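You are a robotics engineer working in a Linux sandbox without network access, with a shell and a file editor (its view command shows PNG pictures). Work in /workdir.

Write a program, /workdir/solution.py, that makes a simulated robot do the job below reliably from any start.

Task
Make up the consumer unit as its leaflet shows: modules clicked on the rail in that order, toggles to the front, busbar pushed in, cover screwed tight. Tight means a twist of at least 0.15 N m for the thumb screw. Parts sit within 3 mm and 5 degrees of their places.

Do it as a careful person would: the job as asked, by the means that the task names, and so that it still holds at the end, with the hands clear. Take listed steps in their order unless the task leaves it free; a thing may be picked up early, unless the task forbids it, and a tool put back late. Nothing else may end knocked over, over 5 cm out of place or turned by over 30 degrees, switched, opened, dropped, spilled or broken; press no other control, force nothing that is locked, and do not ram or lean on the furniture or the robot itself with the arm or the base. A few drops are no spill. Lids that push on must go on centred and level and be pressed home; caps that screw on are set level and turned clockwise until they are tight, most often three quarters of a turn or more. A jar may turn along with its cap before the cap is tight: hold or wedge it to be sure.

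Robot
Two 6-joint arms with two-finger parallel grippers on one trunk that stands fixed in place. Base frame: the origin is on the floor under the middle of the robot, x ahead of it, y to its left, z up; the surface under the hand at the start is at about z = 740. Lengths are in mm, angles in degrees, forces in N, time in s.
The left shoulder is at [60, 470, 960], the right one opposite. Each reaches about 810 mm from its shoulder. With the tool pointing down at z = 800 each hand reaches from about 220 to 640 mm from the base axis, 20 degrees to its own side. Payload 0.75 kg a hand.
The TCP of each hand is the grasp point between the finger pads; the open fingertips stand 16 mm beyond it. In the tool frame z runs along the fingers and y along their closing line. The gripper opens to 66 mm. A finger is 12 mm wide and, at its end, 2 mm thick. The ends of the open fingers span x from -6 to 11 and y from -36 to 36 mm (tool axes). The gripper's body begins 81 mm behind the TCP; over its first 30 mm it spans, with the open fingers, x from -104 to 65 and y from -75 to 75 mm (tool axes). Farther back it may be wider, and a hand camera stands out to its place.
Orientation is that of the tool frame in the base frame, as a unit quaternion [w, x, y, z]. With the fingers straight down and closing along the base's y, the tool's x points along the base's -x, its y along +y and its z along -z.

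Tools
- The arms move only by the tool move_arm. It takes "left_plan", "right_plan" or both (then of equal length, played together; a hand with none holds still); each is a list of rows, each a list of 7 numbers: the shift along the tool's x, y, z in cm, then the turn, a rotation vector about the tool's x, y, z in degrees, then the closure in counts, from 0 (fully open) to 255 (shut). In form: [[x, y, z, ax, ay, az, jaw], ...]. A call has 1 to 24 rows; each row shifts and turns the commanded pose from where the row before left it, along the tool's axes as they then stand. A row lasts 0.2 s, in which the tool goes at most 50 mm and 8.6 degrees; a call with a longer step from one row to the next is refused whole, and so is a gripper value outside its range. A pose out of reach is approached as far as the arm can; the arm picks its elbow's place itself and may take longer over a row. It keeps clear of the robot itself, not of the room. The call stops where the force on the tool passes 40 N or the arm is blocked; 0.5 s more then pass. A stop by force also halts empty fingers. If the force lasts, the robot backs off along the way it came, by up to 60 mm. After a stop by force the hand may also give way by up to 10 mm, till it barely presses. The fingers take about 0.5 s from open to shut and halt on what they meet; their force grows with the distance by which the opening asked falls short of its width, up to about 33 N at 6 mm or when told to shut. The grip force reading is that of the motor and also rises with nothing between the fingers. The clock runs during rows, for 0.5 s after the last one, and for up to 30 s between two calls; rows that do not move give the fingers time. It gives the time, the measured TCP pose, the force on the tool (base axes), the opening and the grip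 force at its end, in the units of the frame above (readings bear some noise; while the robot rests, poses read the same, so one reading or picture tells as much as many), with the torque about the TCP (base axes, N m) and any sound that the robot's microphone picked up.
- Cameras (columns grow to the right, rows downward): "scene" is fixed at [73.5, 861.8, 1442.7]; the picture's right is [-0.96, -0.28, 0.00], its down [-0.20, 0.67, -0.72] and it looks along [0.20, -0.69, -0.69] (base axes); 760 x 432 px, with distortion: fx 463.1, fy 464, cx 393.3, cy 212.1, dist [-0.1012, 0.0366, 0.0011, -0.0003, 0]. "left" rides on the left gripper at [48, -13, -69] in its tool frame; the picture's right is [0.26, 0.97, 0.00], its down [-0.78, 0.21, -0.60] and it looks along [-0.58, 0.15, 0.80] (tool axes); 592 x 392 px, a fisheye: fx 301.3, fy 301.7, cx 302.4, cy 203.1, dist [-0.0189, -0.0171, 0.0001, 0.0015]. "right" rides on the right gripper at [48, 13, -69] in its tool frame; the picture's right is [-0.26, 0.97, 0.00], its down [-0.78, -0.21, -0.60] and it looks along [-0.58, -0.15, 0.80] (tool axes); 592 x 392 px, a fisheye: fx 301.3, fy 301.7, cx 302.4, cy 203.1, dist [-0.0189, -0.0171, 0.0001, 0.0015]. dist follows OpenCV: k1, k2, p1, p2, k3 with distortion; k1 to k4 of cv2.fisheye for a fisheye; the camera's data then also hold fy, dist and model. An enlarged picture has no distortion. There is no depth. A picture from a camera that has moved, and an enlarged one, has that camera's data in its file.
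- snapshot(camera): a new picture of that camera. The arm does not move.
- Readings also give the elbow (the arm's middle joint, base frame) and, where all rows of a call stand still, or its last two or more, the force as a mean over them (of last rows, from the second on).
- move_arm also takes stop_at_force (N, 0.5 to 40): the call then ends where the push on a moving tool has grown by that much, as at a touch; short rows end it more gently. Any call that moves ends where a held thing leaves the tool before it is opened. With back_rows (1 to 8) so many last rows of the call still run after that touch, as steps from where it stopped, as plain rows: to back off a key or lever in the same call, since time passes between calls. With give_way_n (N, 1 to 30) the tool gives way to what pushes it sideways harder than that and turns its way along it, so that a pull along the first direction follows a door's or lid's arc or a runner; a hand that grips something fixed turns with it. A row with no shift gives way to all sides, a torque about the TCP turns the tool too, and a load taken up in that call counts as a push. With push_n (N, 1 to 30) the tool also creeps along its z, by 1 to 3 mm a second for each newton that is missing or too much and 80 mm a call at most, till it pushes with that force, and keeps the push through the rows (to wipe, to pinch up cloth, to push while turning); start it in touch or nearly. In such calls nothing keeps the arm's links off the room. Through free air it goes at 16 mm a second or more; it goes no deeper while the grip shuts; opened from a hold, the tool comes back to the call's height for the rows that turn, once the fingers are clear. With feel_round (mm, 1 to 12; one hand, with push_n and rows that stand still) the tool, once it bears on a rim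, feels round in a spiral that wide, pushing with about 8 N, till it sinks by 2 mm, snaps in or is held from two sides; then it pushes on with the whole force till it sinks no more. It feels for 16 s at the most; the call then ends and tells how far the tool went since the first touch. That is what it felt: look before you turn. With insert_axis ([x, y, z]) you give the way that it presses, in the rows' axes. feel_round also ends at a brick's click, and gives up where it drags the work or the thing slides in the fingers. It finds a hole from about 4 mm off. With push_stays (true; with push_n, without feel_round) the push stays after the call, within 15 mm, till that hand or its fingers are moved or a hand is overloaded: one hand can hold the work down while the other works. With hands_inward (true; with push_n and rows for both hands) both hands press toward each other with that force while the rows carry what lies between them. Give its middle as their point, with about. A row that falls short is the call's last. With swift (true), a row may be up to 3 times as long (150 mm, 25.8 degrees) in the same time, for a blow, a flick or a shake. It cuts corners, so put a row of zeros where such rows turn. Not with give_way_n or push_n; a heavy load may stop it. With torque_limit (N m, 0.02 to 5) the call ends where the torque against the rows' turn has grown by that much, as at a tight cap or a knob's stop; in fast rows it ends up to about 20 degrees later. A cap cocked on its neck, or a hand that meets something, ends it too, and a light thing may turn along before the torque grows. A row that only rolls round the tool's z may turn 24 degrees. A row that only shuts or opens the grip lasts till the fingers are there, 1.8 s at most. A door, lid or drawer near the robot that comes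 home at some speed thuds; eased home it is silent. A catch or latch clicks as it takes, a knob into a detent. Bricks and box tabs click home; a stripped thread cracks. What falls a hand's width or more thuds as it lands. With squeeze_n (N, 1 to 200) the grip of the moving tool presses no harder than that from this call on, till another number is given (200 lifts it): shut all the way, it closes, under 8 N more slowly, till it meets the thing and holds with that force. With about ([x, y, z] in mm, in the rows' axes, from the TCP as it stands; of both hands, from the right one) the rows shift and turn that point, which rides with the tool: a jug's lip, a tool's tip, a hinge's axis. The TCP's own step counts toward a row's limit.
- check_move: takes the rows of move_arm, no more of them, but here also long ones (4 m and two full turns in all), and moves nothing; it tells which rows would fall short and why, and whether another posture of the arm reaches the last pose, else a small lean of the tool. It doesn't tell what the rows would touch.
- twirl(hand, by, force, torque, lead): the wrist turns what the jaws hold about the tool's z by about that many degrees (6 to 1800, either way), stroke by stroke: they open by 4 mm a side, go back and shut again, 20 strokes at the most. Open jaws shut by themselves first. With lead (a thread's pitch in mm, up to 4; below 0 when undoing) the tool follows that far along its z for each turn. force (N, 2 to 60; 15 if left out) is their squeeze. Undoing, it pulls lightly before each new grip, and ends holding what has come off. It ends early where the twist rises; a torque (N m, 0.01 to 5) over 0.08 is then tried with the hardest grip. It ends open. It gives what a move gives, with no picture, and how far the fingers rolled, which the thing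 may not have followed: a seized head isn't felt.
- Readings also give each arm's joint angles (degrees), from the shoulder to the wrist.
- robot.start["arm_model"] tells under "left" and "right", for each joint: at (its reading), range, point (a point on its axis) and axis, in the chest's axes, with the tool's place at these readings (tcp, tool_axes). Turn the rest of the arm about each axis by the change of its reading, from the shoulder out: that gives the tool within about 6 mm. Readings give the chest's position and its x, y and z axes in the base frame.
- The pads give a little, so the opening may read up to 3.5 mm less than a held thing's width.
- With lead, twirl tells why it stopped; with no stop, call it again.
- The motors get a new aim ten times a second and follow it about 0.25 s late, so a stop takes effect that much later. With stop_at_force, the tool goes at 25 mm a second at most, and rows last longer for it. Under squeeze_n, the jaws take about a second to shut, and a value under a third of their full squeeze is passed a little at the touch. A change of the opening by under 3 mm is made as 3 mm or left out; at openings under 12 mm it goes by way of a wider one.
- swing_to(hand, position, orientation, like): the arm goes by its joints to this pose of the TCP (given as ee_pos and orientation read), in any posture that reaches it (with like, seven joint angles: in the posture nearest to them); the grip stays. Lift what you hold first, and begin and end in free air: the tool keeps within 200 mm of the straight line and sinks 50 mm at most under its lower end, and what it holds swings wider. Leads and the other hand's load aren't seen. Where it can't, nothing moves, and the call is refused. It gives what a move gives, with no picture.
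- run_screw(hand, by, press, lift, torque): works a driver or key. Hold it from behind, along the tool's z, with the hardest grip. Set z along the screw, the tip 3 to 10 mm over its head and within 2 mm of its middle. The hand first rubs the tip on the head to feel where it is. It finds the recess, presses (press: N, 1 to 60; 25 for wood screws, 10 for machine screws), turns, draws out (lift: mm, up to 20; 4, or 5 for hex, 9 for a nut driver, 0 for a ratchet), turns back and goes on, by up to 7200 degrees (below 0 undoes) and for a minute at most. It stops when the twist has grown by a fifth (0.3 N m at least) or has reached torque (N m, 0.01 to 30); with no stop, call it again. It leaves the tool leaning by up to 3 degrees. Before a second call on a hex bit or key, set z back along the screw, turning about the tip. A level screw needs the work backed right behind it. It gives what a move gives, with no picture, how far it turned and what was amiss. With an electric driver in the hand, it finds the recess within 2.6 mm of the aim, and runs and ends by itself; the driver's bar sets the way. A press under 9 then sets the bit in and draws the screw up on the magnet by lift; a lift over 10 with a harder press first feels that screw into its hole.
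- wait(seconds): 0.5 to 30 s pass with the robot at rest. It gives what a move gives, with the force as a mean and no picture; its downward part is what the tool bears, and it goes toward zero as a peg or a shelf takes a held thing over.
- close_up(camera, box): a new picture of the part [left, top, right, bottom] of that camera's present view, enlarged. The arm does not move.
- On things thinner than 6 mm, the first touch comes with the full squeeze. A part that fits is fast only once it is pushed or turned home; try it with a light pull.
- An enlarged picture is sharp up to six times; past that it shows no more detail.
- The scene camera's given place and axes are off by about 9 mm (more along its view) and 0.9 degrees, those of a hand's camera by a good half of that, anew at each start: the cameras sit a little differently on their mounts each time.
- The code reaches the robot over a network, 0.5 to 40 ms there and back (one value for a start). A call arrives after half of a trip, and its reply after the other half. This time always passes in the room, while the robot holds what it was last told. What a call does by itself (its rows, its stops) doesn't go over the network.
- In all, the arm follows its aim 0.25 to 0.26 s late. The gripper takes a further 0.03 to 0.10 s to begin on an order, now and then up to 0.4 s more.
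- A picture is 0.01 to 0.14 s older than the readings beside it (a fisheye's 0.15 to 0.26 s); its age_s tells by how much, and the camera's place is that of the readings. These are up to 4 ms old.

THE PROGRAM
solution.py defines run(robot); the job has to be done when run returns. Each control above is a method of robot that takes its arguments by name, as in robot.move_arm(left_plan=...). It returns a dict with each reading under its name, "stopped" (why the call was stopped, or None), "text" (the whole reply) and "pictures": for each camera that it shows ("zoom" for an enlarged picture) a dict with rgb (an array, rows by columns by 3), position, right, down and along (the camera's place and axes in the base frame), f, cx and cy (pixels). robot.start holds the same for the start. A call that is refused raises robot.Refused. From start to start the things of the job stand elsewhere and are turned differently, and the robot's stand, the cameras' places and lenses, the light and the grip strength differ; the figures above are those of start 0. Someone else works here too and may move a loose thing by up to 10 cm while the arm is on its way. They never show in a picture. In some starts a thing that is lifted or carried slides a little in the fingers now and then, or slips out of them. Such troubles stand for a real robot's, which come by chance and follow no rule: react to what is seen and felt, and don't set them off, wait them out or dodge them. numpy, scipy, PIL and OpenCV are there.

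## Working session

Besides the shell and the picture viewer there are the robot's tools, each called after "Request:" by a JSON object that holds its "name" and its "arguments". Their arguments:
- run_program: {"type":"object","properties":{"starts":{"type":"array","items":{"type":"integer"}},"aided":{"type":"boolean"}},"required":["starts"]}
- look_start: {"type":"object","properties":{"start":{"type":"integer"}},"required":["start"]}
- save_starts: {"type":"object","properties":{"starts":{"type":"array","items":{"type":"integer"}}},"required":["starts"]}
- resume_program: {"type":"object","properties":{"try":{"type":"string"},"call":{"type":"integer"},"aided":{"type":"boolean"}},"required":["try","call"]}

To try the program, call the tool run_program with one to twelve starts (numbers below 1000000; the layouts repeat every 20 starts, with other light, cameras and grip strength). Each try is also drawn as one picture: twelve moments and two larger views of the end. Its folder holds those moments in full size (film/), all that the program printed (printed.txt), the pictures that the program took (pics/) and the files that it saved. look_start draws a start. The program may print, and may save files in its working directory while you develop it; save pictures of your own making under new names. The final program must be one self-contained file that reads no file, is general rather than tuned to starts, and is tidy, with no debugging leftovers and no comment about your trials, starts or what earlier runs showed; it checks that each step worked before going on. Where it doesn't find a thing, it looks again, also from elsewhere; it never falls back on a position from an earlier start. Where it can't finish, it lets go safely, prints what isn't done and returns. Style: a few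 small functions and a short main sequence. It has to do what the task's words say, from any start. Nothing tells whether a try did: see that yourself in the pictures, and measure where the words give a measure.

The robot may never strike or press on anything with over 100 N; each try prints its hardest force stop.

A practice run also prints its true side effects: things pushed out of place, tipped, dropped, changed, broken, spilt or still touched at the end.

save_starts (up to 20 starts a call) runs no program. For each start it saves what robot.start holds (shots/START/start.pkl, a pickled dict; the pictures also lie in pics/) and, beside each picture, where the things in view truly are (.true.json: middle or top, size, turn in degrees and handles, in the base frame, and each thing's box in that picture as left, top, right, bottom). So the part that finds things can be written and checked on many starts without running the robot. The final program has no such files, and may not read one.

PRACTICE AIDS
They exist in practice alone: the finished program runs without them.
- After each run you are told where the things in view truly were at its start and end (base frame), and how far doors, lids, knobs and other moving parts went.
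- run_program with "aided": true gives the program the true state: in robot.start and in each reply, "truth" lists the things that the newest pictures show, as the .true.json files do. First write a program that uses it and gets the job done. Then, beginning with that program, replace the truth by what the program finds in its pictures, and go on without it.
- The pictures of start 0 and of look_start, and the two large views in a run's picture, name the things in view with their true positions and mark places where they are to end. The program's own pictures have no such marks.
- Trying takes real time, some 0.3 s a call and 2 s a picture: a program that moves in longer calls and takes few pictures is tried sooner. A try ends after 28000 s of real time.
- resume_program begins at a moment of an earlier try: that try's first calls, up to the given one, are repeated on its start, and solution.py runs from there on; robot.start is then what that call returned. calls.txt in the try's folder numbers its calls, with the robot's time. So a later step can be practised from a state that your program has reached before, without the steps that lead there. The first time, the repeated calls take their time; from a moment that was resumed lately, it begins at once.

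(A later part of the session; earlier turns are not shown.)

```bash
cd /workdir; ls; wc -l src/*.py; cat build.py; cat stub.py
```

```text
build.py
dev
old
pics
runs
shots
solution.py
src
start0
stub.py
tmp
  274 src/arm.py
  222 src/bench.py
   65 src/calib.py
   74 src/dbg.py
  203 src/detect.py
   27 src/exp.py
   80 src/geo.py
  479 src/job.py
  198 src/parts.py
  104 src/plan.py
  190 src/vis.py
 1916 total
"""builds the single-file program from src/ ; usage: python3 build.py out.py"""
import re,sys
LOCAL='geo vis parts arm calib detect plan bench job'.split()
out=[]
for m in LOCAL:
    lines=open(f'/workdir/src/{m}.py').read().split('\n')
    lines=[l for l in lines if not l.rstrip().endswith('# dev') and not re.match(r'from (%s) import \*'%'|'.join(LOCAL),l)]
    out.append('\n'.join(lines).strip('\n'))
head=open('/workdir/src/head.txt').read()
open(sys.argv[1],'w').write(head+'\n\n\n'.join(out)+'\n')
import sys; sys.path.insert(0,'/workdir/src')
from exp import *
def run(robot): work(robot,leaf=True)
```

```bash
cd /workdir; cat src/head.txt; cat src/geo.py src/parts.py
```

```text
"""Makes up a consumer unit: clicks its modules on the rail, pushes the busbar in and screws the cover on.

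Parts are found by fitting their edges in the hand cameras' pictures. The left hand does the fitting;
the right hand brings it the parts that it cannot reach. Lengths are in mm, angles in degrees.
"""
from collections import defaultdict, namedtuple
from functools import lru_cache
from itertools import islice, product

import cv2
import numpy as np
from numpy.linalg import norm
from scipy.optimize import least_squares
from scipy.spatial.transform import Rotation


# ---------------------------------------------------------------- rigid motions

def turn(x=0.0, y=0.0, z=0.0):
    """The 4x4 pose of a rotation vector in degrees."""
    T = np.eye(4)
    T[:3, :3] = cv2.Rodrigues(np.radians([x, y, z]).astype(float))[0]
    return T


def shift(x=0.0, y=0.0, z=0.0):
    T = np.eye(4)
    T[:3, 3] = x, y, z
    return T


def inv(T):
    out = np.eye(4)
    out[:3, :3] = T[:3, :3].T
    out[:3, 3] = -T[:3, :3].T @ T[:3, 3]
    return out


def apply(T, points):
    """The points as moved by a pose, or by each of a stack of poses."""
    moved = np.asarray(points, float) @ np.swapaxes(T[..., :3, :3], -1, -2)
    return moved + (T[:3, 3] if T.ndim == 2 else T[..., None, :3, 3])


def rotvec(T):
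    return np.degrees(Rotation.from_matrix(T[:3, :3]).as_rotvec())


def gap(A, B):
    """Shift (mm) and turn (degrees) that lead from pose A to pose B, in the outer axes."""
    return np.r_[B[:3, 3] - A[:3, 3], rotvec(B @ inv(A))]


def nudge(T, step):
    """The pose that lies at the given gap from T."""
    out = turn(*step[3:]) @ T
    out[:3, 3] = T[:3, 3] + step[:3]
    return out


def yaw_of(T):
    return np.degrees(np.arctan2(T[1, 0], T[0, 0]))


def levelled(T, z):
    return shift(*T[:2, 3], z) @ turn(z=yaw_of(T))


def box_corners(low, high):
    return np.array(list(product(*zip(low, high))), float)


def unit_vector(v):
    return v / np.linalg.norm(v, axis=-1, keepdims=True)


def swing(a, b):
    """The shortest turn that takes one unit vector to another."""
    axis = np.cross(a, b)
    return turn(*np.degrees(axis / (norm(axis) + 1e-12) * np.arctan2(norm(axis), np.dot(a, b))))


def down(place, yaw, tilt=0.0, roll=0.0):
    """The tool pointing down, its camera looking toward yaw; tilt swings the fingers that way."""
    return shift(*place) @ turn(z=yaw) @ turn(y=180 - tilt) @ turn(x=roll)
from vis import *


# ---------------------------------------------------------------- the kit's parts
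# Each has its origin under its middle, x along the rail to the right, y to the back, z up.

RAIL_Y, RAIL_TOP, WALL_TOP, RIB_TOP, POST_TOP = 15.0, 20.0, 21.8, 30.0, 60.0
POST_X, POST_Y = 85.0, -72.0
FOOT, SHOULDER, NOSE_TOP, NOSE = 5.5, 43.6, 63.3, 22.4
PITCH, SEAT_Z, TABLE, BOARD_HEIGHT, STAND_X = 18.0, 14.0, 740.0, 9.0, 172.0
COVER_TOP, HANDLE_X, HANDLE_Y, HANDLE_TOP = 41.3, 117.2, 3.0, 57.4


def unit_shape():
    s = Shape()
    s.rect(-125, 125, -95, 95, WALL_TOP, 0.7, 5)
    s.rect(-121.3, 121.3, -91.3, 91.3, WALL_TOP, -0.7, 5)
    s.solid(-125, 125, -95, 95, 0, 4)
    s.solid(-105, 105, RAIL_Y - 17.3, RAIL_Y + 17.3, RAIL_TOP - 2, RAIL_TOP)
    for a in -1, 1:
        s.solid(a * 125, a * 121.3, -95, 95, 0, WALL_TOP)
        s.solid(-125, 125, a * 95, a * 91.3, 0, WALL_TOP)
        s.solid(a * POST_X - 5, a * POST_X + 5, POST_Y - 5, POST_Y + 5, 0, POST_TOP)
        s.ring(a * POST_X, POST_Y, POST_TOP, 6.9, 0.7)
        s.ring(a * POST_X, POST_Y, POST_TOP, 2.6, -1)
        s.block(a * 100.1, a * 103.9, RAIL_Y - 22.3, RAIL_Y + 22.3, RAIL_TOP, 32.9)
        s.path([(-100, RAIL_Y + a * 17.3, RAIL_TOP), (100, RAIL_Y + a * 17.3, RAIL_TOP)], 0, 4)
        s.solid(a * 15, a * 95, 71, 81, 0, 20)
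    for x in range(-90, 91, 20):
        s.rect(x - 6, x + 6, RAIL_Y - 2.5, RAIL_Y + 2.5, RAIL_TOP, -1, 2)
    for x in -35, 50:
        s.block(x - 3.5, x + 3.5, -75.8, -27.4, 4, RIB_TOP, 0.5, 4)
    return s


@lru_cache
def module_shape(poles, plain=False):
    s, w = Shape(), poles * PITCH / 2 - 0.3
    s.block(-w, w, -41, 41, FOOT, SHOULDER)
    s.block(-w, w, -NOSE, NOSE, SHOULDER, NOSE_TOP)
    for a in -1, 1:
        s.solid(-w, w, a * 18.2, a * 41, 0, FOOT)
        s.path([(-w, a * 41, 0), (w, a * 41, 0)])
        for x in -w, w:
            s.path([(x, a * 41, FOOT), (x, a * 41, 0), (x, a * 18.2, 0), (x, a * 18.2, FOOT), (x, 0, FOOT)])
    if not plain:
        for x, y in product(PITCH * (np.arange(poles) - (poles - 1) / 2), (-32.2, 32.2)):
            s.ring(x, y, SHOULDER + 0.1, 4.1, -1)
        s.rect(1 - w, w - 1, -20.4, 8.4, NOSE_TOP, -1, 2)
        s.block(2.4 - w, w - 2.4, -15.2, -7.6, NOSE_TOP, 72, 0, 2)
    return s


def busbar_shape():
    s = Shape()
    s.solid(-65, 65, -6.9, 6.9, 0, 13.6)
    s.rect(-64.6, 64.6, -6.6, 6.6, 14, 0, 2)
    s.rect(-65, 65, -6.9, 6.9, 0.3, 0, 4)
    for x in PITCH * np.arange(-3, 4):
        s.path([(x + 2, 7, 7.3), (x + 2, 16.7, 7.3), (x - 2, 16.7, 7.3), (x - 2, 7, 7.3)], 0, 1.2)
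    return s


def cover_shape():
    s = Shape()
    s.rect(-125, 125, -95, 95, COVER_TOP, 0.5, 5)
    s.rect(-125, 125, -95, 95, 0, 0, 8)
    s.rect(-100.7, 100.7, -9.2, 39.1, COVER_TOP, 0, 5)
    s.rect(-54.7, 54.7, -66.7, -53.3, COVER_TOP, -1, 3)
    s.solid(-125, 125, -95, -9.2, 0, COVER_TOP)
    s.solid(-125, 125, 39.1, 95, 0, COVER_TOP)
    for a in -1, 1:
        s.solid(a * 100.7, a * 125, -95, 95, 0, COVER_TOP)
        s.ring(a * POST_X, POST_Y, COVER_TOP, 4.6, -1)
        s.block(a * (HANDLE_X - 5), a * (HANDLE_X + 5), HANDLE_Y - 21, HANDLE_Y + 21, COVER_TOP, HANDLE_TOP, -0.5)
    return s


@lru_cache
def screw_shape():
    s = Shape()
    for r, z0, z1 in (2, 0, 12), (6.5, 12, 16), (11.45, 16, 27):
        s.cylinder(r, z0, z1)
    for r, z in (6.5, 12), (11.35, 16), (11.35, 26.9), (10.4, 28):
        s.ring(0, 0, z, r, 0, int(3 * r))
    return s


def finger_shape(width):
    """Both fingers in the tool's frame."""
    s = Shape()
    for a in -1, 1:
        def at(x, y, z):
            return x, a * (width / 2 + y), z
        s.path([at(16.2, 4.7, -30), at(7.35, 0, 16.4)], 0, 2.3)
        s.path([at(7.35, 0, 16.4), at(-2.35, -0.15, 16.1)], 0, 0.9)
        s.path([at(-2.35, -0.15, 16.1), at(-18.85, 4.33, -30)], 0, 2.3)
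        s.path([at(7.35, 1.5, 16.4), at(16.5, 21.9, -30)], 0, 2.3)
        s.path([at(1.1, 1.7, -1.5), at(6.6, 4.7, -30)], 0, 2.8)
    return s


def finger_blocker(width):
    s = Shape()
    for a in -1, 1:
        for up in range(6, 79, 6):
            s.solid(-3 - 0.36 * up, 8 + 0.2 * up, a * width / 2, a * (width / 2 + 2 + 0.45 * up), 16.5 - up, 22.5 - up)
    return s


@lru_cache
def hand_points(width):
    """Points on the fingers, and in their rail, the camera, its bracket and the wrist, in the tool's frame."""
    up = np.array([0, 5, 12, 25, 40, 60])
    fingers = [np.c_[x, a * (width / 2 + y), 16.4 - up]
               for a in (-1, 1) for x in (-2.5 - 0.36 * up, 7.5 + 0.2 * up) for y in (0 * up, 2 + 0.45 * up)]
    body = [product((-25, 0, 25), np.linspace(-78, 78, 7), (-81, -103)), product((44, 67), (-27, 0, 27), (-68, -100)),
            product((-52, -78, -104), (-26, 0, 26), [-104]), product([-118], (-26, 0, 26), (-120, -145)),
            product((-38, 0, 38), (-36, 36), range(-110, -241, -26))]
    return np.vstack([*fingers, *map(list, body)])


def board_shape():
    """The kit's board, with its top at z = 0, its two racks and its block for the screws."""
    s = Shape()
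    s.rect(-420, 420, -150, 150, 0, 0, 8)
    s.solid(-420, 420, -150, 150, -BOARD_HEIGHT, 0)
    s.solid(163, 412, 40, 110, 0, 14)
    s.solid(163, 367, -95, -25, 0, 14)
    s.block(60, 143, 100, 130, 0, 14)
    return s


Grasp = namedtuple('Grasp', 'pose span opening cost final')


def grasps(tip, along, lean, span, opening, cost=0.0, final=False):
    """The two grasps, one for each side of the camera, that have the fingertips at tip and the
    fingers' flats along a bearing, with the hand leaning that way."""
    return [Grasp(shift(*tip) @ turn(z=along) @ turn(y=lean) @ down((0, 0, 0), yaw) @ shift(-2.5, 0, -16.4),
                  span, opening, cost, final) for yaw in (180, 0)]


class Thing:
    """A part with the ways to grip it, its last known pose, and the poses in which it is found: its
    rests on the board and, besides these, its stands. Its twins are the motions that change nothing,
    its echoes those that change little."""

    def __init__(self, name, shape, grasps=(), rests=(np.eye(4),), stands=(), twins=(np.eye(4),), echoes=()):
        self.name, self.shape, self.grasps, self.pose, self.lost = name, shape, grasps, None, True
        self.rests, self.stands, self.twins, self.echoes = rests, stands, np.array(twins), echoes
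        self.corners = box_corners(shape.P.min(0), shape.P.max(0))
        self.middle = self.corners.mean(0)
        self.size = norm(self.corners[-1] - self.middle)
        self.uses = defaultdict(int)            # by hand and grasp

    def tumbles(self):
        """Poses in which it may lie after a fall, leaning or lying on something else."""
        slopes, lifts = (range(0, 106, 15), (-4, 10)) if self.size < 62 else ((0, 12), (0, 12, 24, 36))
        turns = [turn(slope * np.cos(a), slope * np.sin(a)) for slope in slopes
                 for a in np.linspace(0, 2 * np.pi, int(24 * np.sin(np.radians(slope))) or 1, endpoint=False)]
        return [shift(z=lift - apply(T, self.shape.P)[:, 2].min()) @ T for T in turns for lift in lifts]


def module(name):
    poles = 2 if name in ('red', 'black') else 1
    w, ways = poles * PITCH / 2 - 0.3, []
    ways += grasps((3.5, 0, 49), 0, 0, 2 * NOSE, 62, 0, True)[:1] + grasps((0, 0, 48), 0, 0, 2 * NOSE, 62)[1:]
    for lean, z, cost in (22, 49, 1), (42, 50.5, 1.5), (55, 51, 2), (68, 52, 2), (90, 57.5, 5), (112, 59.5, 8):
        for side in -1, 1:
            x = side * (max(w - 12, -2) if lean > 80 else -2)
            ways += grasps((x, 0, z), 0, side * lean, 2 * NOSE, 62, cost)
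    for lean in 0, -22, 22, -45, 45:
        ways += grasps((0, 0, 40), 90, lean, 2 * w, 2 * w + 15, 3 + abs(lean) / 20)
    rests = [np.eye(4), shift(z=w) @ turn(y=90), shift(z=w) @ turn(y=-90)]
    return Thing(name, module_shape(poles, name == 'blank'), ways, rests)


def busbar():
    ways = [g for lean, x, opening in product((0, -20, 20, -38, 38), (-9, 9), (42, 19))
            for g in grasps((x, 0, 6.5), 0, lean, 13.5, opening, abs(lean) / 5 + 3 * (opening < 40), abs(lean) < 30)]
    return Thing('busbar', busbar_shape(), ways, echoes=[shift(-PITCH), shift(PITCH)])


def cover():
    ways = [g for side in (-1, 1) for z, opening, cost in ((2.5, 30, 0), (5, 17, 3))
            for g in grasps((side * HANDLE_X, HANDLE_Y, COVER_TOP + z), side * 90, 0, 11.5, opening, cost, True)]
    return Thing('cover', cover_shape(), ways)


def screw():
    ways = [g for lean, x, z in [(0, 0, 18), (15, -1, 18), (30, -1.5, 18.5), (45, -2, 19.5), (60, -3, 20.5), (90, -4, 22),
                                 (120, -3, 23.5), (135, -2, 24.5), (150, -1.5, 25), (180, 0, 25)]
            for g in grasps((x, 0, z), 0, lean, 22.6, 36, min(lean, 90) / 15, lean < 65)]
    ways = [g._replace(final=g.final and g.pose[2, 0] > -0.3) for g in ways]        # else the camera would not see the post
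    ways += [g._replace(pose=turn(z=90) @ shift(z=22) @ turn(x=90) @ g.pose) for g in grasps((0, 0, 7), 0, 0, 13.5, 26, 9)]
    rests = [shift(z=11.5) @ turn(y=-90), shift(z=28) @ turn(y=180)]
    return Thing('screw', screw_shape(), ways, rests, [shift(z=2)], [turn(z=a) for a in range(0, 360, 15)])
```

```bash
cd /workdir; cat src/job.py
```

```text
from bench import *


# ---------------------------------------------------------------- handling

WIDE = [110, 0, 490, 330]       # the part of a hand camera's view that shows the load and what is under it


class Seat:
    """A place for an arm's load, fixed to the unit or the board. Offsets are in the base's axes."""

    def __init__(self, bench, arm, base, place):
        self.bench, self.arm, self.base, self.place = bench, arm, base, place

    def tool(self, x=0.0, y=0.0, z=0.0):
        return self.base.pose @ shift(x, y, z) @ self.place @ inv(self.arm.grasp)

    def off(self):
        return gap(self.place, inv(self.base.pose) @ self.arm.pose @ self.arm.grasp)

    def look(self, spread=3):
        """Finds the load and the unit afresh."""
        arm, size = self.arm, self.arm.load.size
        view = arm.picture([0, 0, 592, 392] if size > 100 else WIDE)
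        near = view if size > 30 else arm.look(apply(arm.pose @ arm.grasp, arm.load.corners))
        self.bench.check_load(arm, near, (1.5, 0.5, 1.5, 2 if size > 100 else 0.5, 1.5 if size > 30 else 3, 1))
        self.bench.refind(view, self.base, (spread, spread, 1.5, 0.3, 0.3, spread / 3))
        dbg.log(' off', self.off())  # dev

    def approach(self, *offsets):
        """Brings the load over the seat and nearer, offset by offset, with a look at each."""
        self.arm.travel(self.tool(*offsets[0]), self.bench.level + CARRY)
        self.look(6)
        for offset in offsets[1:]:
            self.arm.go(self.tool(*offset), step=np.clip(offset[2] / 2, 3, 20))
            self.look()

    def bear(self, force, *offsets):
        """Takes the load through the offsets as far as it goes, bearing down with about that force. Gives its height."""
        self.arm.go(*[self.tool(*offset) for offset in offsets], step=2, force=[0, 0, -force])
        dbg.log(' bear', force, np.array(offsets[-1]), self.off(), self.arm.reading('wrist_force'), self.arm.sounds, self.arm.reply['t'])  # dev
        return self.off()[2]

    def press(self, force, x, y, slant=0.0):
        """Presses the load down where it is, toward an offset and with a slant toward the right."""
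        self.arm.press(self.tool(x, y, self.off()[2]), self.base.pose[:3, :3] @ [slant, 0, -1] * force)
        dbg.log(' press', force, self.off(), self.arm.reading('wrist_force'), self.arm.sounds)  # dev

    def set_down(self):
        """Lets the load down from just over the seat till it bears."""
        for z in 0, -3, -6, -9:
            if self.bear(3, (0, 0, z)) > z:
                return


def take(bench, arm, thing, grasp):
    """Looks at the thing afresh, grips it, lifts it and sees how it sits in the fingers."""
    bench.use(arm)
    floor, arm.span, arm.opening = bench.level + HOVER, grasp.span, grasp.opening
    thing.uses[arm.hand, grasp.pose.tobytes()] += 1
    arm.grip(grasp.opening, at_once=False)
    hover = arm.raised(backed_off(thing.pose @ grasp.pose, floor), floor)
    aside = arm.raised(hover @ shift(np.clip(apply(inv(grasp.pose), thing.corners)[:, 0].max() - 35, 0, 45)), floor)
    arm.travel(hover if np.isnan(arm.postures(aside)).any() else aside, floor + 10)
    tilt = 0.4 if np.abs(thing.pose[2, :3]).max() > 0.998 else 3
    bench.refind(arm.look(apply(thing.pose, thing.corners), 25), thing, (6, 6, 1 + tilt, tilt, tilt, 3 if thing.size > 30 else 6))
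    T = thing.pose @ grasp.pose
    arm.go(arm.withdrawn(drawn_up(T, 30), floor), drawn_up(T, 26), step=20)
    for _ in range(3):
        bench.refine(arm, thing)
        T = thing.pose @ grasp.pose
        arm.go(drawn_up(T, 20), drawn_up(T, 5), step=8)
        arm.settle(T, 1.3, 4)
        dbg.log('  settled', gap(T, arm.pose))  # dev
        arm.grip(0)
        if -3.5 < arm.width - grasp.span < 2.5:
            break
        dbg.log('  MISS', arm.width)  # dev
        arm.grip(max(grasp.opening, arm.width + 6))
        arm.go(drawn_up(T, 26), step=10)
        arm.grip(grasp.opening)
    else:
        raise Trouble(f'the fingers missed the {thing.name} part')
    miss = gap(np.eye(4), inv(T) @ arm.pose) * [1, 0, 1, 0, 1, 0]       # the pads centre and align what they grip
    arm.load, arm.grasp = thing, inv(grasp.pose @ nudge(np.eye(4), miss))
    arm.go(arm.raised(T, bench.level + CARRY), step=20)
    bench.check_load(arm, arm.look(apply(arm.pose @ arm.grasp, thing.corners)), (3, 0.7, 3, 4 if thing.size > 100 else 0.7, 3, 1))
    dbg.log('  grip vs plan', gap(grasp.pose, inv(arm.grasp)))  # dev


def let_go(bench, arm, opening=None):
    """Lets up, opens the fingers and draws them up."""
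    arm.let_up()
    if arm.load:
        arm.load.pose, arm.load = arm.pose @ arm.grasp, None
    arm.grip(max(opening or arm.opening, arm.width + 6 * (arm.jaw == 255)))
    arm.go(arm.withdrawn(drawn_up(arm.pose, 30), bench.level + HOVER), step=20)


def put_down(bench, arm, places=None, costs=None):
    """Sets the load down at the best of the places that its present grasp allows."""
    thing, relief = arm.load, bench.relief(arm.load)
    places, costs = free_places(thing, bench.board, relief) if places is None else (places, costs)
    costs = costs + grasp_costs(arm, thing, inv(arm.grasp), arm.opening, shift(z=3) @ places, relief)
    costs = costs + sum(6 * (norm(places[:, :3, 3] - point, axis=1) < 80) for point in bench.shunned)
    if np.isinf(costs.min(initial=np.inf)):
        raise Trouble(f'there is no room to put the {thing.name} part down')
    seat = Seat(bench, arm, bench.board, inv(bench.board.pose) @ places[costs.argmin()])
    dbg.log(' put down', dbg.pv(seat.place), costs.min())  # dev
    bench.shunned.append(places[costs.argmin(), :3, 3])
    arm.travel(seat.tool(z=16), bench.level + CARRY)
    arm.go(seat.tool(z=8), step=4)
    seat.set_down()
    let_go(bench, arm)
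    bench.shunned.pop()
    thing.pose = rested(thing, thing.pose, bench.board)


def make_room(bench, thing, goal):
    """Moves away a loose neighbour that keeps the hands from a thing."""
    def helps(gone):
        return plan_grasp(bench.arms, thing, goal, bench.board, Relief(bench.board, [t for t in bench.things(thing) if t not in gone]))

    middle = apply(thing.pose, thing.middle)
    apart = {other: norm(apply(other.pose, other.shape.P) - middle, axis=1).min() for other in bench.things(thing)[1:]}
    near = [other for other in apart if apart[other] < 170]
    for other in sorted(near if helps(near) else [], key=lambda other: (not helps([other]), apart[other])):
        plan = plan_grasp(bench.arms, other, None, bench.board, bench.relief(other))
        if plan:
            arm, grasp, (places, costs) = plan
            dbg.log('ROOM', other.name, arm.hand, dbg.pv(other.pose), 'tool z', (other.pose @ grasp.pose)[:3, 2], grasp[1:])  # dev
            take(bench, arm, other, grasp)
            return put_down(bench, arm, places, costs + (230 - norm(places[:, :3, 3] - middle, axis=1)).clip(0) / 5)
    raise Trouble(f'no way to grip the {thing.name} part was found')


def fetch(bench, name, place):
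    """Gets a thing into the left hand, gripped so that it can go to a place in the unit; gives that seat."""
    left, thing = bench.left, bench.left.load or bench.pick(name)
    for _ in range(8):
        goal, relief = bench.unit.pose @ place, bench.relief(thing)
        if left.load:
            costs = grasp_costs(left, thing, inv(left.grasp), left.opening, goal @ thing.twins, relief, False)
            ahead = apply(place @ thing.twins @ inv(left.grasp), [(0, 0, 85)])[:, 0, :2]      # for the camera's sake, over the unit
            costs += norm((np.abs(ahead) - [125, 95]).clip(0), axis=1) / 5
            return Seat(bench, left, bench.unit, place @ thing.twins[costs.argmin()])
        plan, bench.last_grasp = plan_grasp(bench.arms, thing, goal, bench.board, relief), False
        if not plan:
            make_room(bench, thing, goal)
            continue
        arm, grasp, onward = plan
        dbg.log('TAKE', thing.name, arm.hand, dbg.pv(thing.pose), 'tool z', (thing.pose @ grasp.pose)[:3, 2], grasp[1:], 't', bench.working.reply['t'])  # dev
        take(bench, arm, thing, grasp)
        if onward:
            put_down(bench, arm, *onward)
        bench.last_grasp = not onward
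    raise Trouble(f'the {name} part could not be brought into the left hand')


# ---------------------------------------------------------------- the steps

MODULES = [('red', -81), ('black', -45), ('blue', -18), ('yellow', 0), ('blue', 18),
           ('green', 36), ('yellow', 54), ('green', 72), ('blank', 90)]
BUSBAR_X, BUSBAR_Y = 18, -33


def rub_in(seat, upper, lower):
    """Brings a module down a little behind its seat, clear of the ribs, at the upper and then at the lower sideways
    offset; works it to and fro till its feet drop over the rail, and presses it till it clicks."""
    arm, rail = seat.arm, seat.bench.rail
    arm.go(seat.tool(upper, 2.2, 25), step=3)
    arm.go(seat.tool(upper, 2.2, 12), step=4)
    seat.look()
    seat.bear(3, (lower, 2.2, 10), (lower, 2.2, 2))
    for lead in 2, 3.5, 5, 3:
        _, y, z = seat.off()[:3]
        if not arm.clicked and (3 if abs(y - rail) < 0.7 else 2) < z < 9:
            seat.bear(3, (lower, rail + lead * np.sign(rail - y), 2))
    for force in range(8, 25, 4):
        if not arm.clicked and seat.off()[2] < 9:
            seat.press(force, lower, rail, -0.15)


def click_on(bench, name, x):
    """Clicks a module on the rail, guided by its left neighbour or, for the first, by the rail's end stop."""
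    seat = fetch(bench, name, shift(x, RAIL_Y, SEAT_Z))
    arm = seat.arm
    seat.approach((5, 0, 88), (4, 2, 28))
    arm.sounds = ''
    try:
        for aim in -1.5, -2.8, -0.5, -1.5:
            rub_in(seat, *((0.5, aim + 1) if x == MODULES[0][1] else (aim, aim)))
            if arm.clicked:
                break
            arm.go(seat.tool(*seat.off()[:2], 28), step=6)
            seat.look()
    except Trouble:
        if not arm.clicked:
            raise
    if not arm.clicked:
        raise Trouble(f'the {name} module did not click')
    bench.rail = (bench.rail + np.clip(seat.off()[1], -2.5, 1)) / 2
    bench.fitted(arm.load, seat.place)
    let_go(bench, arm)


def lay_busbar(bench, aside):
    """Lays the busbar on the ribs, with its teeth before the modules' terminals."""
    seat = fetch(bench, 'busbar', shift(BUSBAR_X + aside, -52, RIB_TOP))
    seat.approach((0, 0, 72), (0, 0, 34), (0, 0, 13))
    for within in np.linspace(1.1, 1.9, 5):
        seat.arm.settle(seat.tool(z=6), 0.8, 5)
        seat.bear(2, (0, 0, 0))
        seat.look()
        if (np.abs(seat.off()) < [within, 4, 5, 5, 3, 2]).all():
            return let_go(bench, seat.arm, 21)
        seat.arm.go(seat.tool(z=14), step=6)
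    raise Trouble('the busbar would not lie straight')


def push_busbar(bench):
    """Lays the busbar on the ribs and pushes it in with the fingertips, working it sideways where its teeth catch."""
    arm, unit, bar, aside = bench.left, bench.unit, bench.pick('busbar'), 0.0
    home = shift(BUSBAR_X, BUSBAR_Y, RIB_TOP)

    def off():
        return gap(home, inv(unit.pose) @ bar.pose)

    def ready():
        return (np.abs(off() + [0, 12, 0, 0, 0, 0]) < [2.7 if off()[1] < -13 else 7, 16, 7, 10, 5, 5]).all()

    def tips(y, z=36, x=0.0):
        return unit.pose @ shift(BUSBAR_X + x, BUSBAR_Y + y - 7, z) @ down((0, 0, 0), -90, -15) @ shift(-7.35, 0, -16.4)

    def look():
        view = arm.picture(WIDE)
        bench.refind(view, unit, (3, 3, 1.5, 0.3, 0.3, 1))
        bench.refind(view, bar, (4, 4, 1, 1, 1, 2))
        dbg.log(' bar', off())  # dev

    def push(force, y, x=0.0):
        """Pushes the bar toward y; it is taken to be where the fingertips get to."""
        arm.go(tips(y, x=x), step=2, force=force * unit.pose[:3, 1])
        reached = gap(tips(0), arm.pose)[:3] @ unit.pose[:3, 1]
        bar.pose = unit.pose @ shift(off()[0], min(max(reached, off()[1]), 0)) @ home
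        dbg.log(' push', force, y, x, 'reached %.1f' % reached, arm.reading('wrist_force'))  # dev

    for _ in range(4):
        if arm.load or not ready():
            lay_busbar(bench, aside)
        bench.use(arm)
        arm.grip(44, at_once=False)
        arm.travel(tips(-28, 70), bench.level + HOVER)
        look()
        if ready():
            break
        aside = np.clip(aside - 0.6 * off()[0], -2, 2)
    for force, within in (8, 1.8), (14, 2.2), (20, 2.6):
        if not ready():
            break
        side = -np.sign(off()[0])
        arm.go(tips(off()[1] - 8, 42), step=8)
        arm.settle(tips(off()[1] - 5), 1.5, 4)
        push(2, -4)
        for wag in 9, -9:
            if off()[1] < -8:
                push(5, -6, wag * side)
        push(force, min(0, off()[1] + 6))
        arm.go(tips(off()[1] - 12, 38), tips(-28, 70), step=10)
        look()
        bar.pose = bar.pose @ shift(-PITCH * np.round(off()[0] / PITCH))        # with its teeth hidden, a fit can be off by one
        if (np.abs(off()) < [4, within, 3.5, 6, 4, 3]).all():
            return bench.fitted(bar, home)
    raise Trouble('the busbar did not go in')


def put_cover_on(bench):
    """Lowers the cover, held by one handle, over the modules' noses onto the unit's walls."""
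    seat = fetch(bench, 'cover', shift(z=WALL_TOP))
    arm, thing = seat.arm, seat.arm.load
    seat.approach((0, 0, 85), (0, 0, 50), (0, 0, 32))
    for wag in 4, 6, 8, 4, 6, 8:
        arm.settle(seat.tool(z=24), 1.0, 4)
        seat.look()
        arm.settle(seat.tool(z=22), 1.0, 4)
        seat.bear(0, (0, 0, 12))
        for x, y in (0, -wag), (0, wag), (-wag, 0), (wag, 0):
            if seat.off()[2] > 14:
                seat.bear(0, (x, y, 12), (0, 0, 12))
        seat.bear(0, (0, 0, 6))
        seat.look()
        if seat.off()[2] < 11:
            break
        arm.go(seat.tool(*seat.off()[:2], 32), step=6)
        seat.look()
    else:
        raise Trouble('the cover would not go down')
    arm.settle(seat.tool(z=4), 1.0, 3)
    seat.bear(2, (0, 0, -2))
    let_go(bench, arm, 18)
    thing.pose = bench.unit.pose @ seat.place
    bench.refind(arm.picture([0, 0, 592, 392]), thing, (3, 3, 3, 1, 1, 1))
    off = gap(seat.place, inv(bench.unit.pose) @ thing.pose)
    dbg.log(' cover', off)  # dev
    if (np.abs(off) > [6, 6, 9, 4, 4, 3]).any():
        raise Trouble('the cover does not sit right')
    bench.unit.shape, bench.unit.pose = bench.unit.shape.solids(), levelled(thing.pose, bench.level)
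    bench.fitted(thing, seat.place)


def over_post(bench, at, yaw, z):
    """The left hand pointing down with its fingertips z over the cover; yaw counts from the middle of its roll."""
    bearing = np.degrees(np.arctan2(*(at - bench.left.chain.points[0])[1::-1]))
    return down([*at[:2], bench.unit.pose[2, 3] + WALL_TOP + COVER_TOP + z], bearing + yaw) @ shift(z=-16.4)


def find_post(bench, x):
    """Looks down through the cover's hole at x and notes where the post under it has its bore."""
    arm, unit, hole = bench.left, bench.unit, shift(x, POST_Y, WALL_TOP + COVER_TOP)
    bench.use(arm)
    arm.grip(44, at_once=False)
    arm.travel(over_post(bench, (unit.pose @ hole)[:3, 3], 0, 50) @ shift(-25), bench.level + HOVER + 10)
    bench.refind(arm.picture(WIDE), unit, (3, 3, 1.5, 0.3, 0.3, 1))
    view = arm.look([(unit.pose @ hole)[:3, 3]])
    bench.posts[x] = [x, POST_Y] + bore_offset(view, unit.pose @ hole)
    dbg.log(' bore', *bore_offset.note, dbg.show(view, [(unit.shape, unit.pose)], 'bore'))  # dev


def stand_screw(bench, x):
    """Stands a screw in the post at x. That it is in the bore shows by how far it sinks below the cover's top;
    before each further try, that top is felt for."""
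    if not bench.left.load:
        find_post(bench, x)
    seat = fetch(bench, 'screw', shift(*bench.posts[x], POST_TOP - 3))
    arm, top = seat.arm, 6.5
    seat.approach((0, 0, 43), (0, 0, 19))
    for aim in (0, 0), (0, 0), (0, 1.6), (-1.6, 0), (0, -1.6), (1.6, 0):
        arm.go(seat.tool(*aim, 12), step=4)
        arm.settle(seat.tool(*aim, top + 4), 0.7, 6)
        dbg.log(' settled', seat.off())  # dev
        sunk = top - seat.bear(2, (*aim, top - 7))
        if 3.4 < sunk < 4.6:
            sunk = top - seat.bear(2, (*seat.off()[:2], top - 8))
        dbg.log(' sunk %.1f' % sunk)  # dev
        if sunk > 4.5:
            return let_go(bench, arm, 32)
        arm.go(seat.tool(*seat.off()[:2], 13), seat.tool(0, 11, 11), step=4)
        top = np.clip(seat.bear(1, (0, 11, 3.5)), 4.5, 8.5)
        arm.go(seat.tool(0, 11, 19), seat.tool(0, 0, 19), step=6)
        seat.look()
    raise Trouble('the screw did not go into its post')


def turn_screw(bench, knob, x, strokes):
    """Turns the screw in the post at x down, stroke by stroke, with a grip that slips before the thread
    would strip. Tells whether it is tight."""
    arm, unit = bench.left, bench.unit

    def tool(yaw, z=6.5):
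        return over_post(bench, knob.pose[:3, 3], yaw, z)

    def look():
        bench.refind(arm.picture(WIDE), unit, (3, 3, 1.5, 0.3, 0.3, 1))
        knob.pose = unit.pose @ shift(x, POST_Y, POST_TOP - 5)
        bench.refind(arm.look(apply(knob.pose, knob.corners)), knob, (1, 1, 3, 1, 1, 1))
        dbg.log(' knob', dbg.pv(inv(unit.pose) @ knob.pose))  # dev
        if not stands_in(bench, knob, x):
            raise Trouble('the screw does not stand in its post')
        return (inv(unit.pose) @ knob.pose)[2, 3]

    bench.use(arm)
    arm.opening = 34
    arm.grip(34, at_once=False)
    arm.travel(tool(0, 42), bench.level + HOVER + 10)
    look()
    arm.go(tool(0), step=8)
    for _ in range(strokes):
        arm.roll(arm.q[5] + arm.lead[5] - 105)
        arm.settle(tool(105), 1.8, 2)
        arm.let_up()
        arm.grip(0)
        if abs(arm.width - 22) > 3:
            raise Trouble('the fingers missed the screw')
        twist = arm.roll(205, torque_limit=0.2)
        dbg.log(' stroke %.3f' % twist, arm.q[5].round(), arm.width, arm.reply['stopped'], arm.sounds)  # dev
        if twist > 0.1 or arm.reply['stopped']:
            twist = np.mean([arm.roll(8) for _ in range(5)][1:])
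            dbg.log('  twist %.3f' % twist)  # dev
        arm.let_up()
        arm.grip(34)
        if twist > 0.19:
            break
    arm.go(tool(np.clip(arm.q[5], -105, 105), 42), step=15)
    return twist > 0.19 and look() < POST_TOP - 6


def stands_in(bench, knob, x):
    return knob.pose[2, 2] > 0.98 and norm(apply(inv(bench.unit.pose), knob.pose[:3, 3]) - [x, POST_Y, POST_TOP - 5]) < 7


def start_screw(bench, x):
    """Stands a screw in the post at x and turns it till its thread holds it."""
    knob = bench.left.load or bench.pick('screw')
    if bench.left.load or not stands_in(bench, knob, x):
        stand_screw(bench, x)
    turn_screw(bench, knob, x, 2)
    bench.loose.remove(knob)
    bench.screws[x] = knob


def tighten_screw(bench, x):
    if not turn_screw(bench, bench.screws[x], x, 16):
        raise Trouble('the screw did not get tight')


# ---------------------------------------------------------------- the job

def recover(bench, afresh):
    """Draws the working hand back. A load is put down unless it can be kept for another try. What is missing is
    sought from where the hand is; where that fails or a fresh start is called for, all things are found again."""
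    arm = bench.working or bench.left
    arm.let_up()
    if arm.load and arm.width < arm.span - 5:
        arm.load.pose, arm.load.lost, arm.load = arm.pose @ arm.grasp, True, None
    if not arm.load:
        let_go(bench, arm)
    else:
        arm.go(arm.raised(shift(z=10) @ arm.pose, bench.level + CARRY), step=10)
        if bench.last_grasp and not bench.unit.lost and (not afresh or arm.load.stands):
            return
        put_down(bench, arm)
    if bench.missing() and not (afresh or bench.unit.lost):
        bench.search([[arm.picture([70, 0, 530, 360])]], False)
    if afresh or bench.missing():
        bench.survey()


def attempt(bench, step, *arguments):
    """Does a step; after trouble, tidies up and tries it again."""
    for tries in range(7):
        try:
            if tries:
                recover(bench, afresh=tries % 2 == 0)
            return step(bench, *arguments)
        except (Trouble, bench.left.robot.Refused) as trouble:
            print(f'Trouble: {trouble}.')
            dbg.log('TROUBLE', trouble, bench.working.reply['t'])  # dev
    raise Trouble('there was too much trouble')


def clear_away(bench):
    """Puts down what is still held and takes both hands out of the way."""
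    for arm, pose in (bench.right, bench.PARKED['right']), (bench.left, down((330, 60, 1060), 0)):
        try:
            if arm.load:
                put_down(bench, arm)
            arm.travel(pose, 880)
        except (Trouble, arm.robot.Refused) as trouble:
            print(f'Trouble: {trouble}.')


def plan_of_work():
    return [('find the parts', Bench.survey),
            *[(f'click the {name} module on', click_on, name, x) for name, x in MODULES],
            ('push the busbar in', push_busbar), ('put the cover on', put_cover_on),
            ('start the right screw', start_screw, POST_X), ('start the left screw', start_screw, -POST_X),
            ('tighten the left screw', tighten_screw, -POST_X), ('tighten the right screw', tighten_screw, POST_X)]


def run(robot):
    bench = Bench(robot, [cover(), *(module(name) for name, _ in MODULES), busbar(), screw(), screw()])
    work = plan_of_work()
    try:
        while work:
            attempt(bench, *work[0][1:])
            work.pop(0)
    except Trouble:
        print('Not done:', '; '.join(what for what, *_ in work) + '.')
    clear_away(bench)
```

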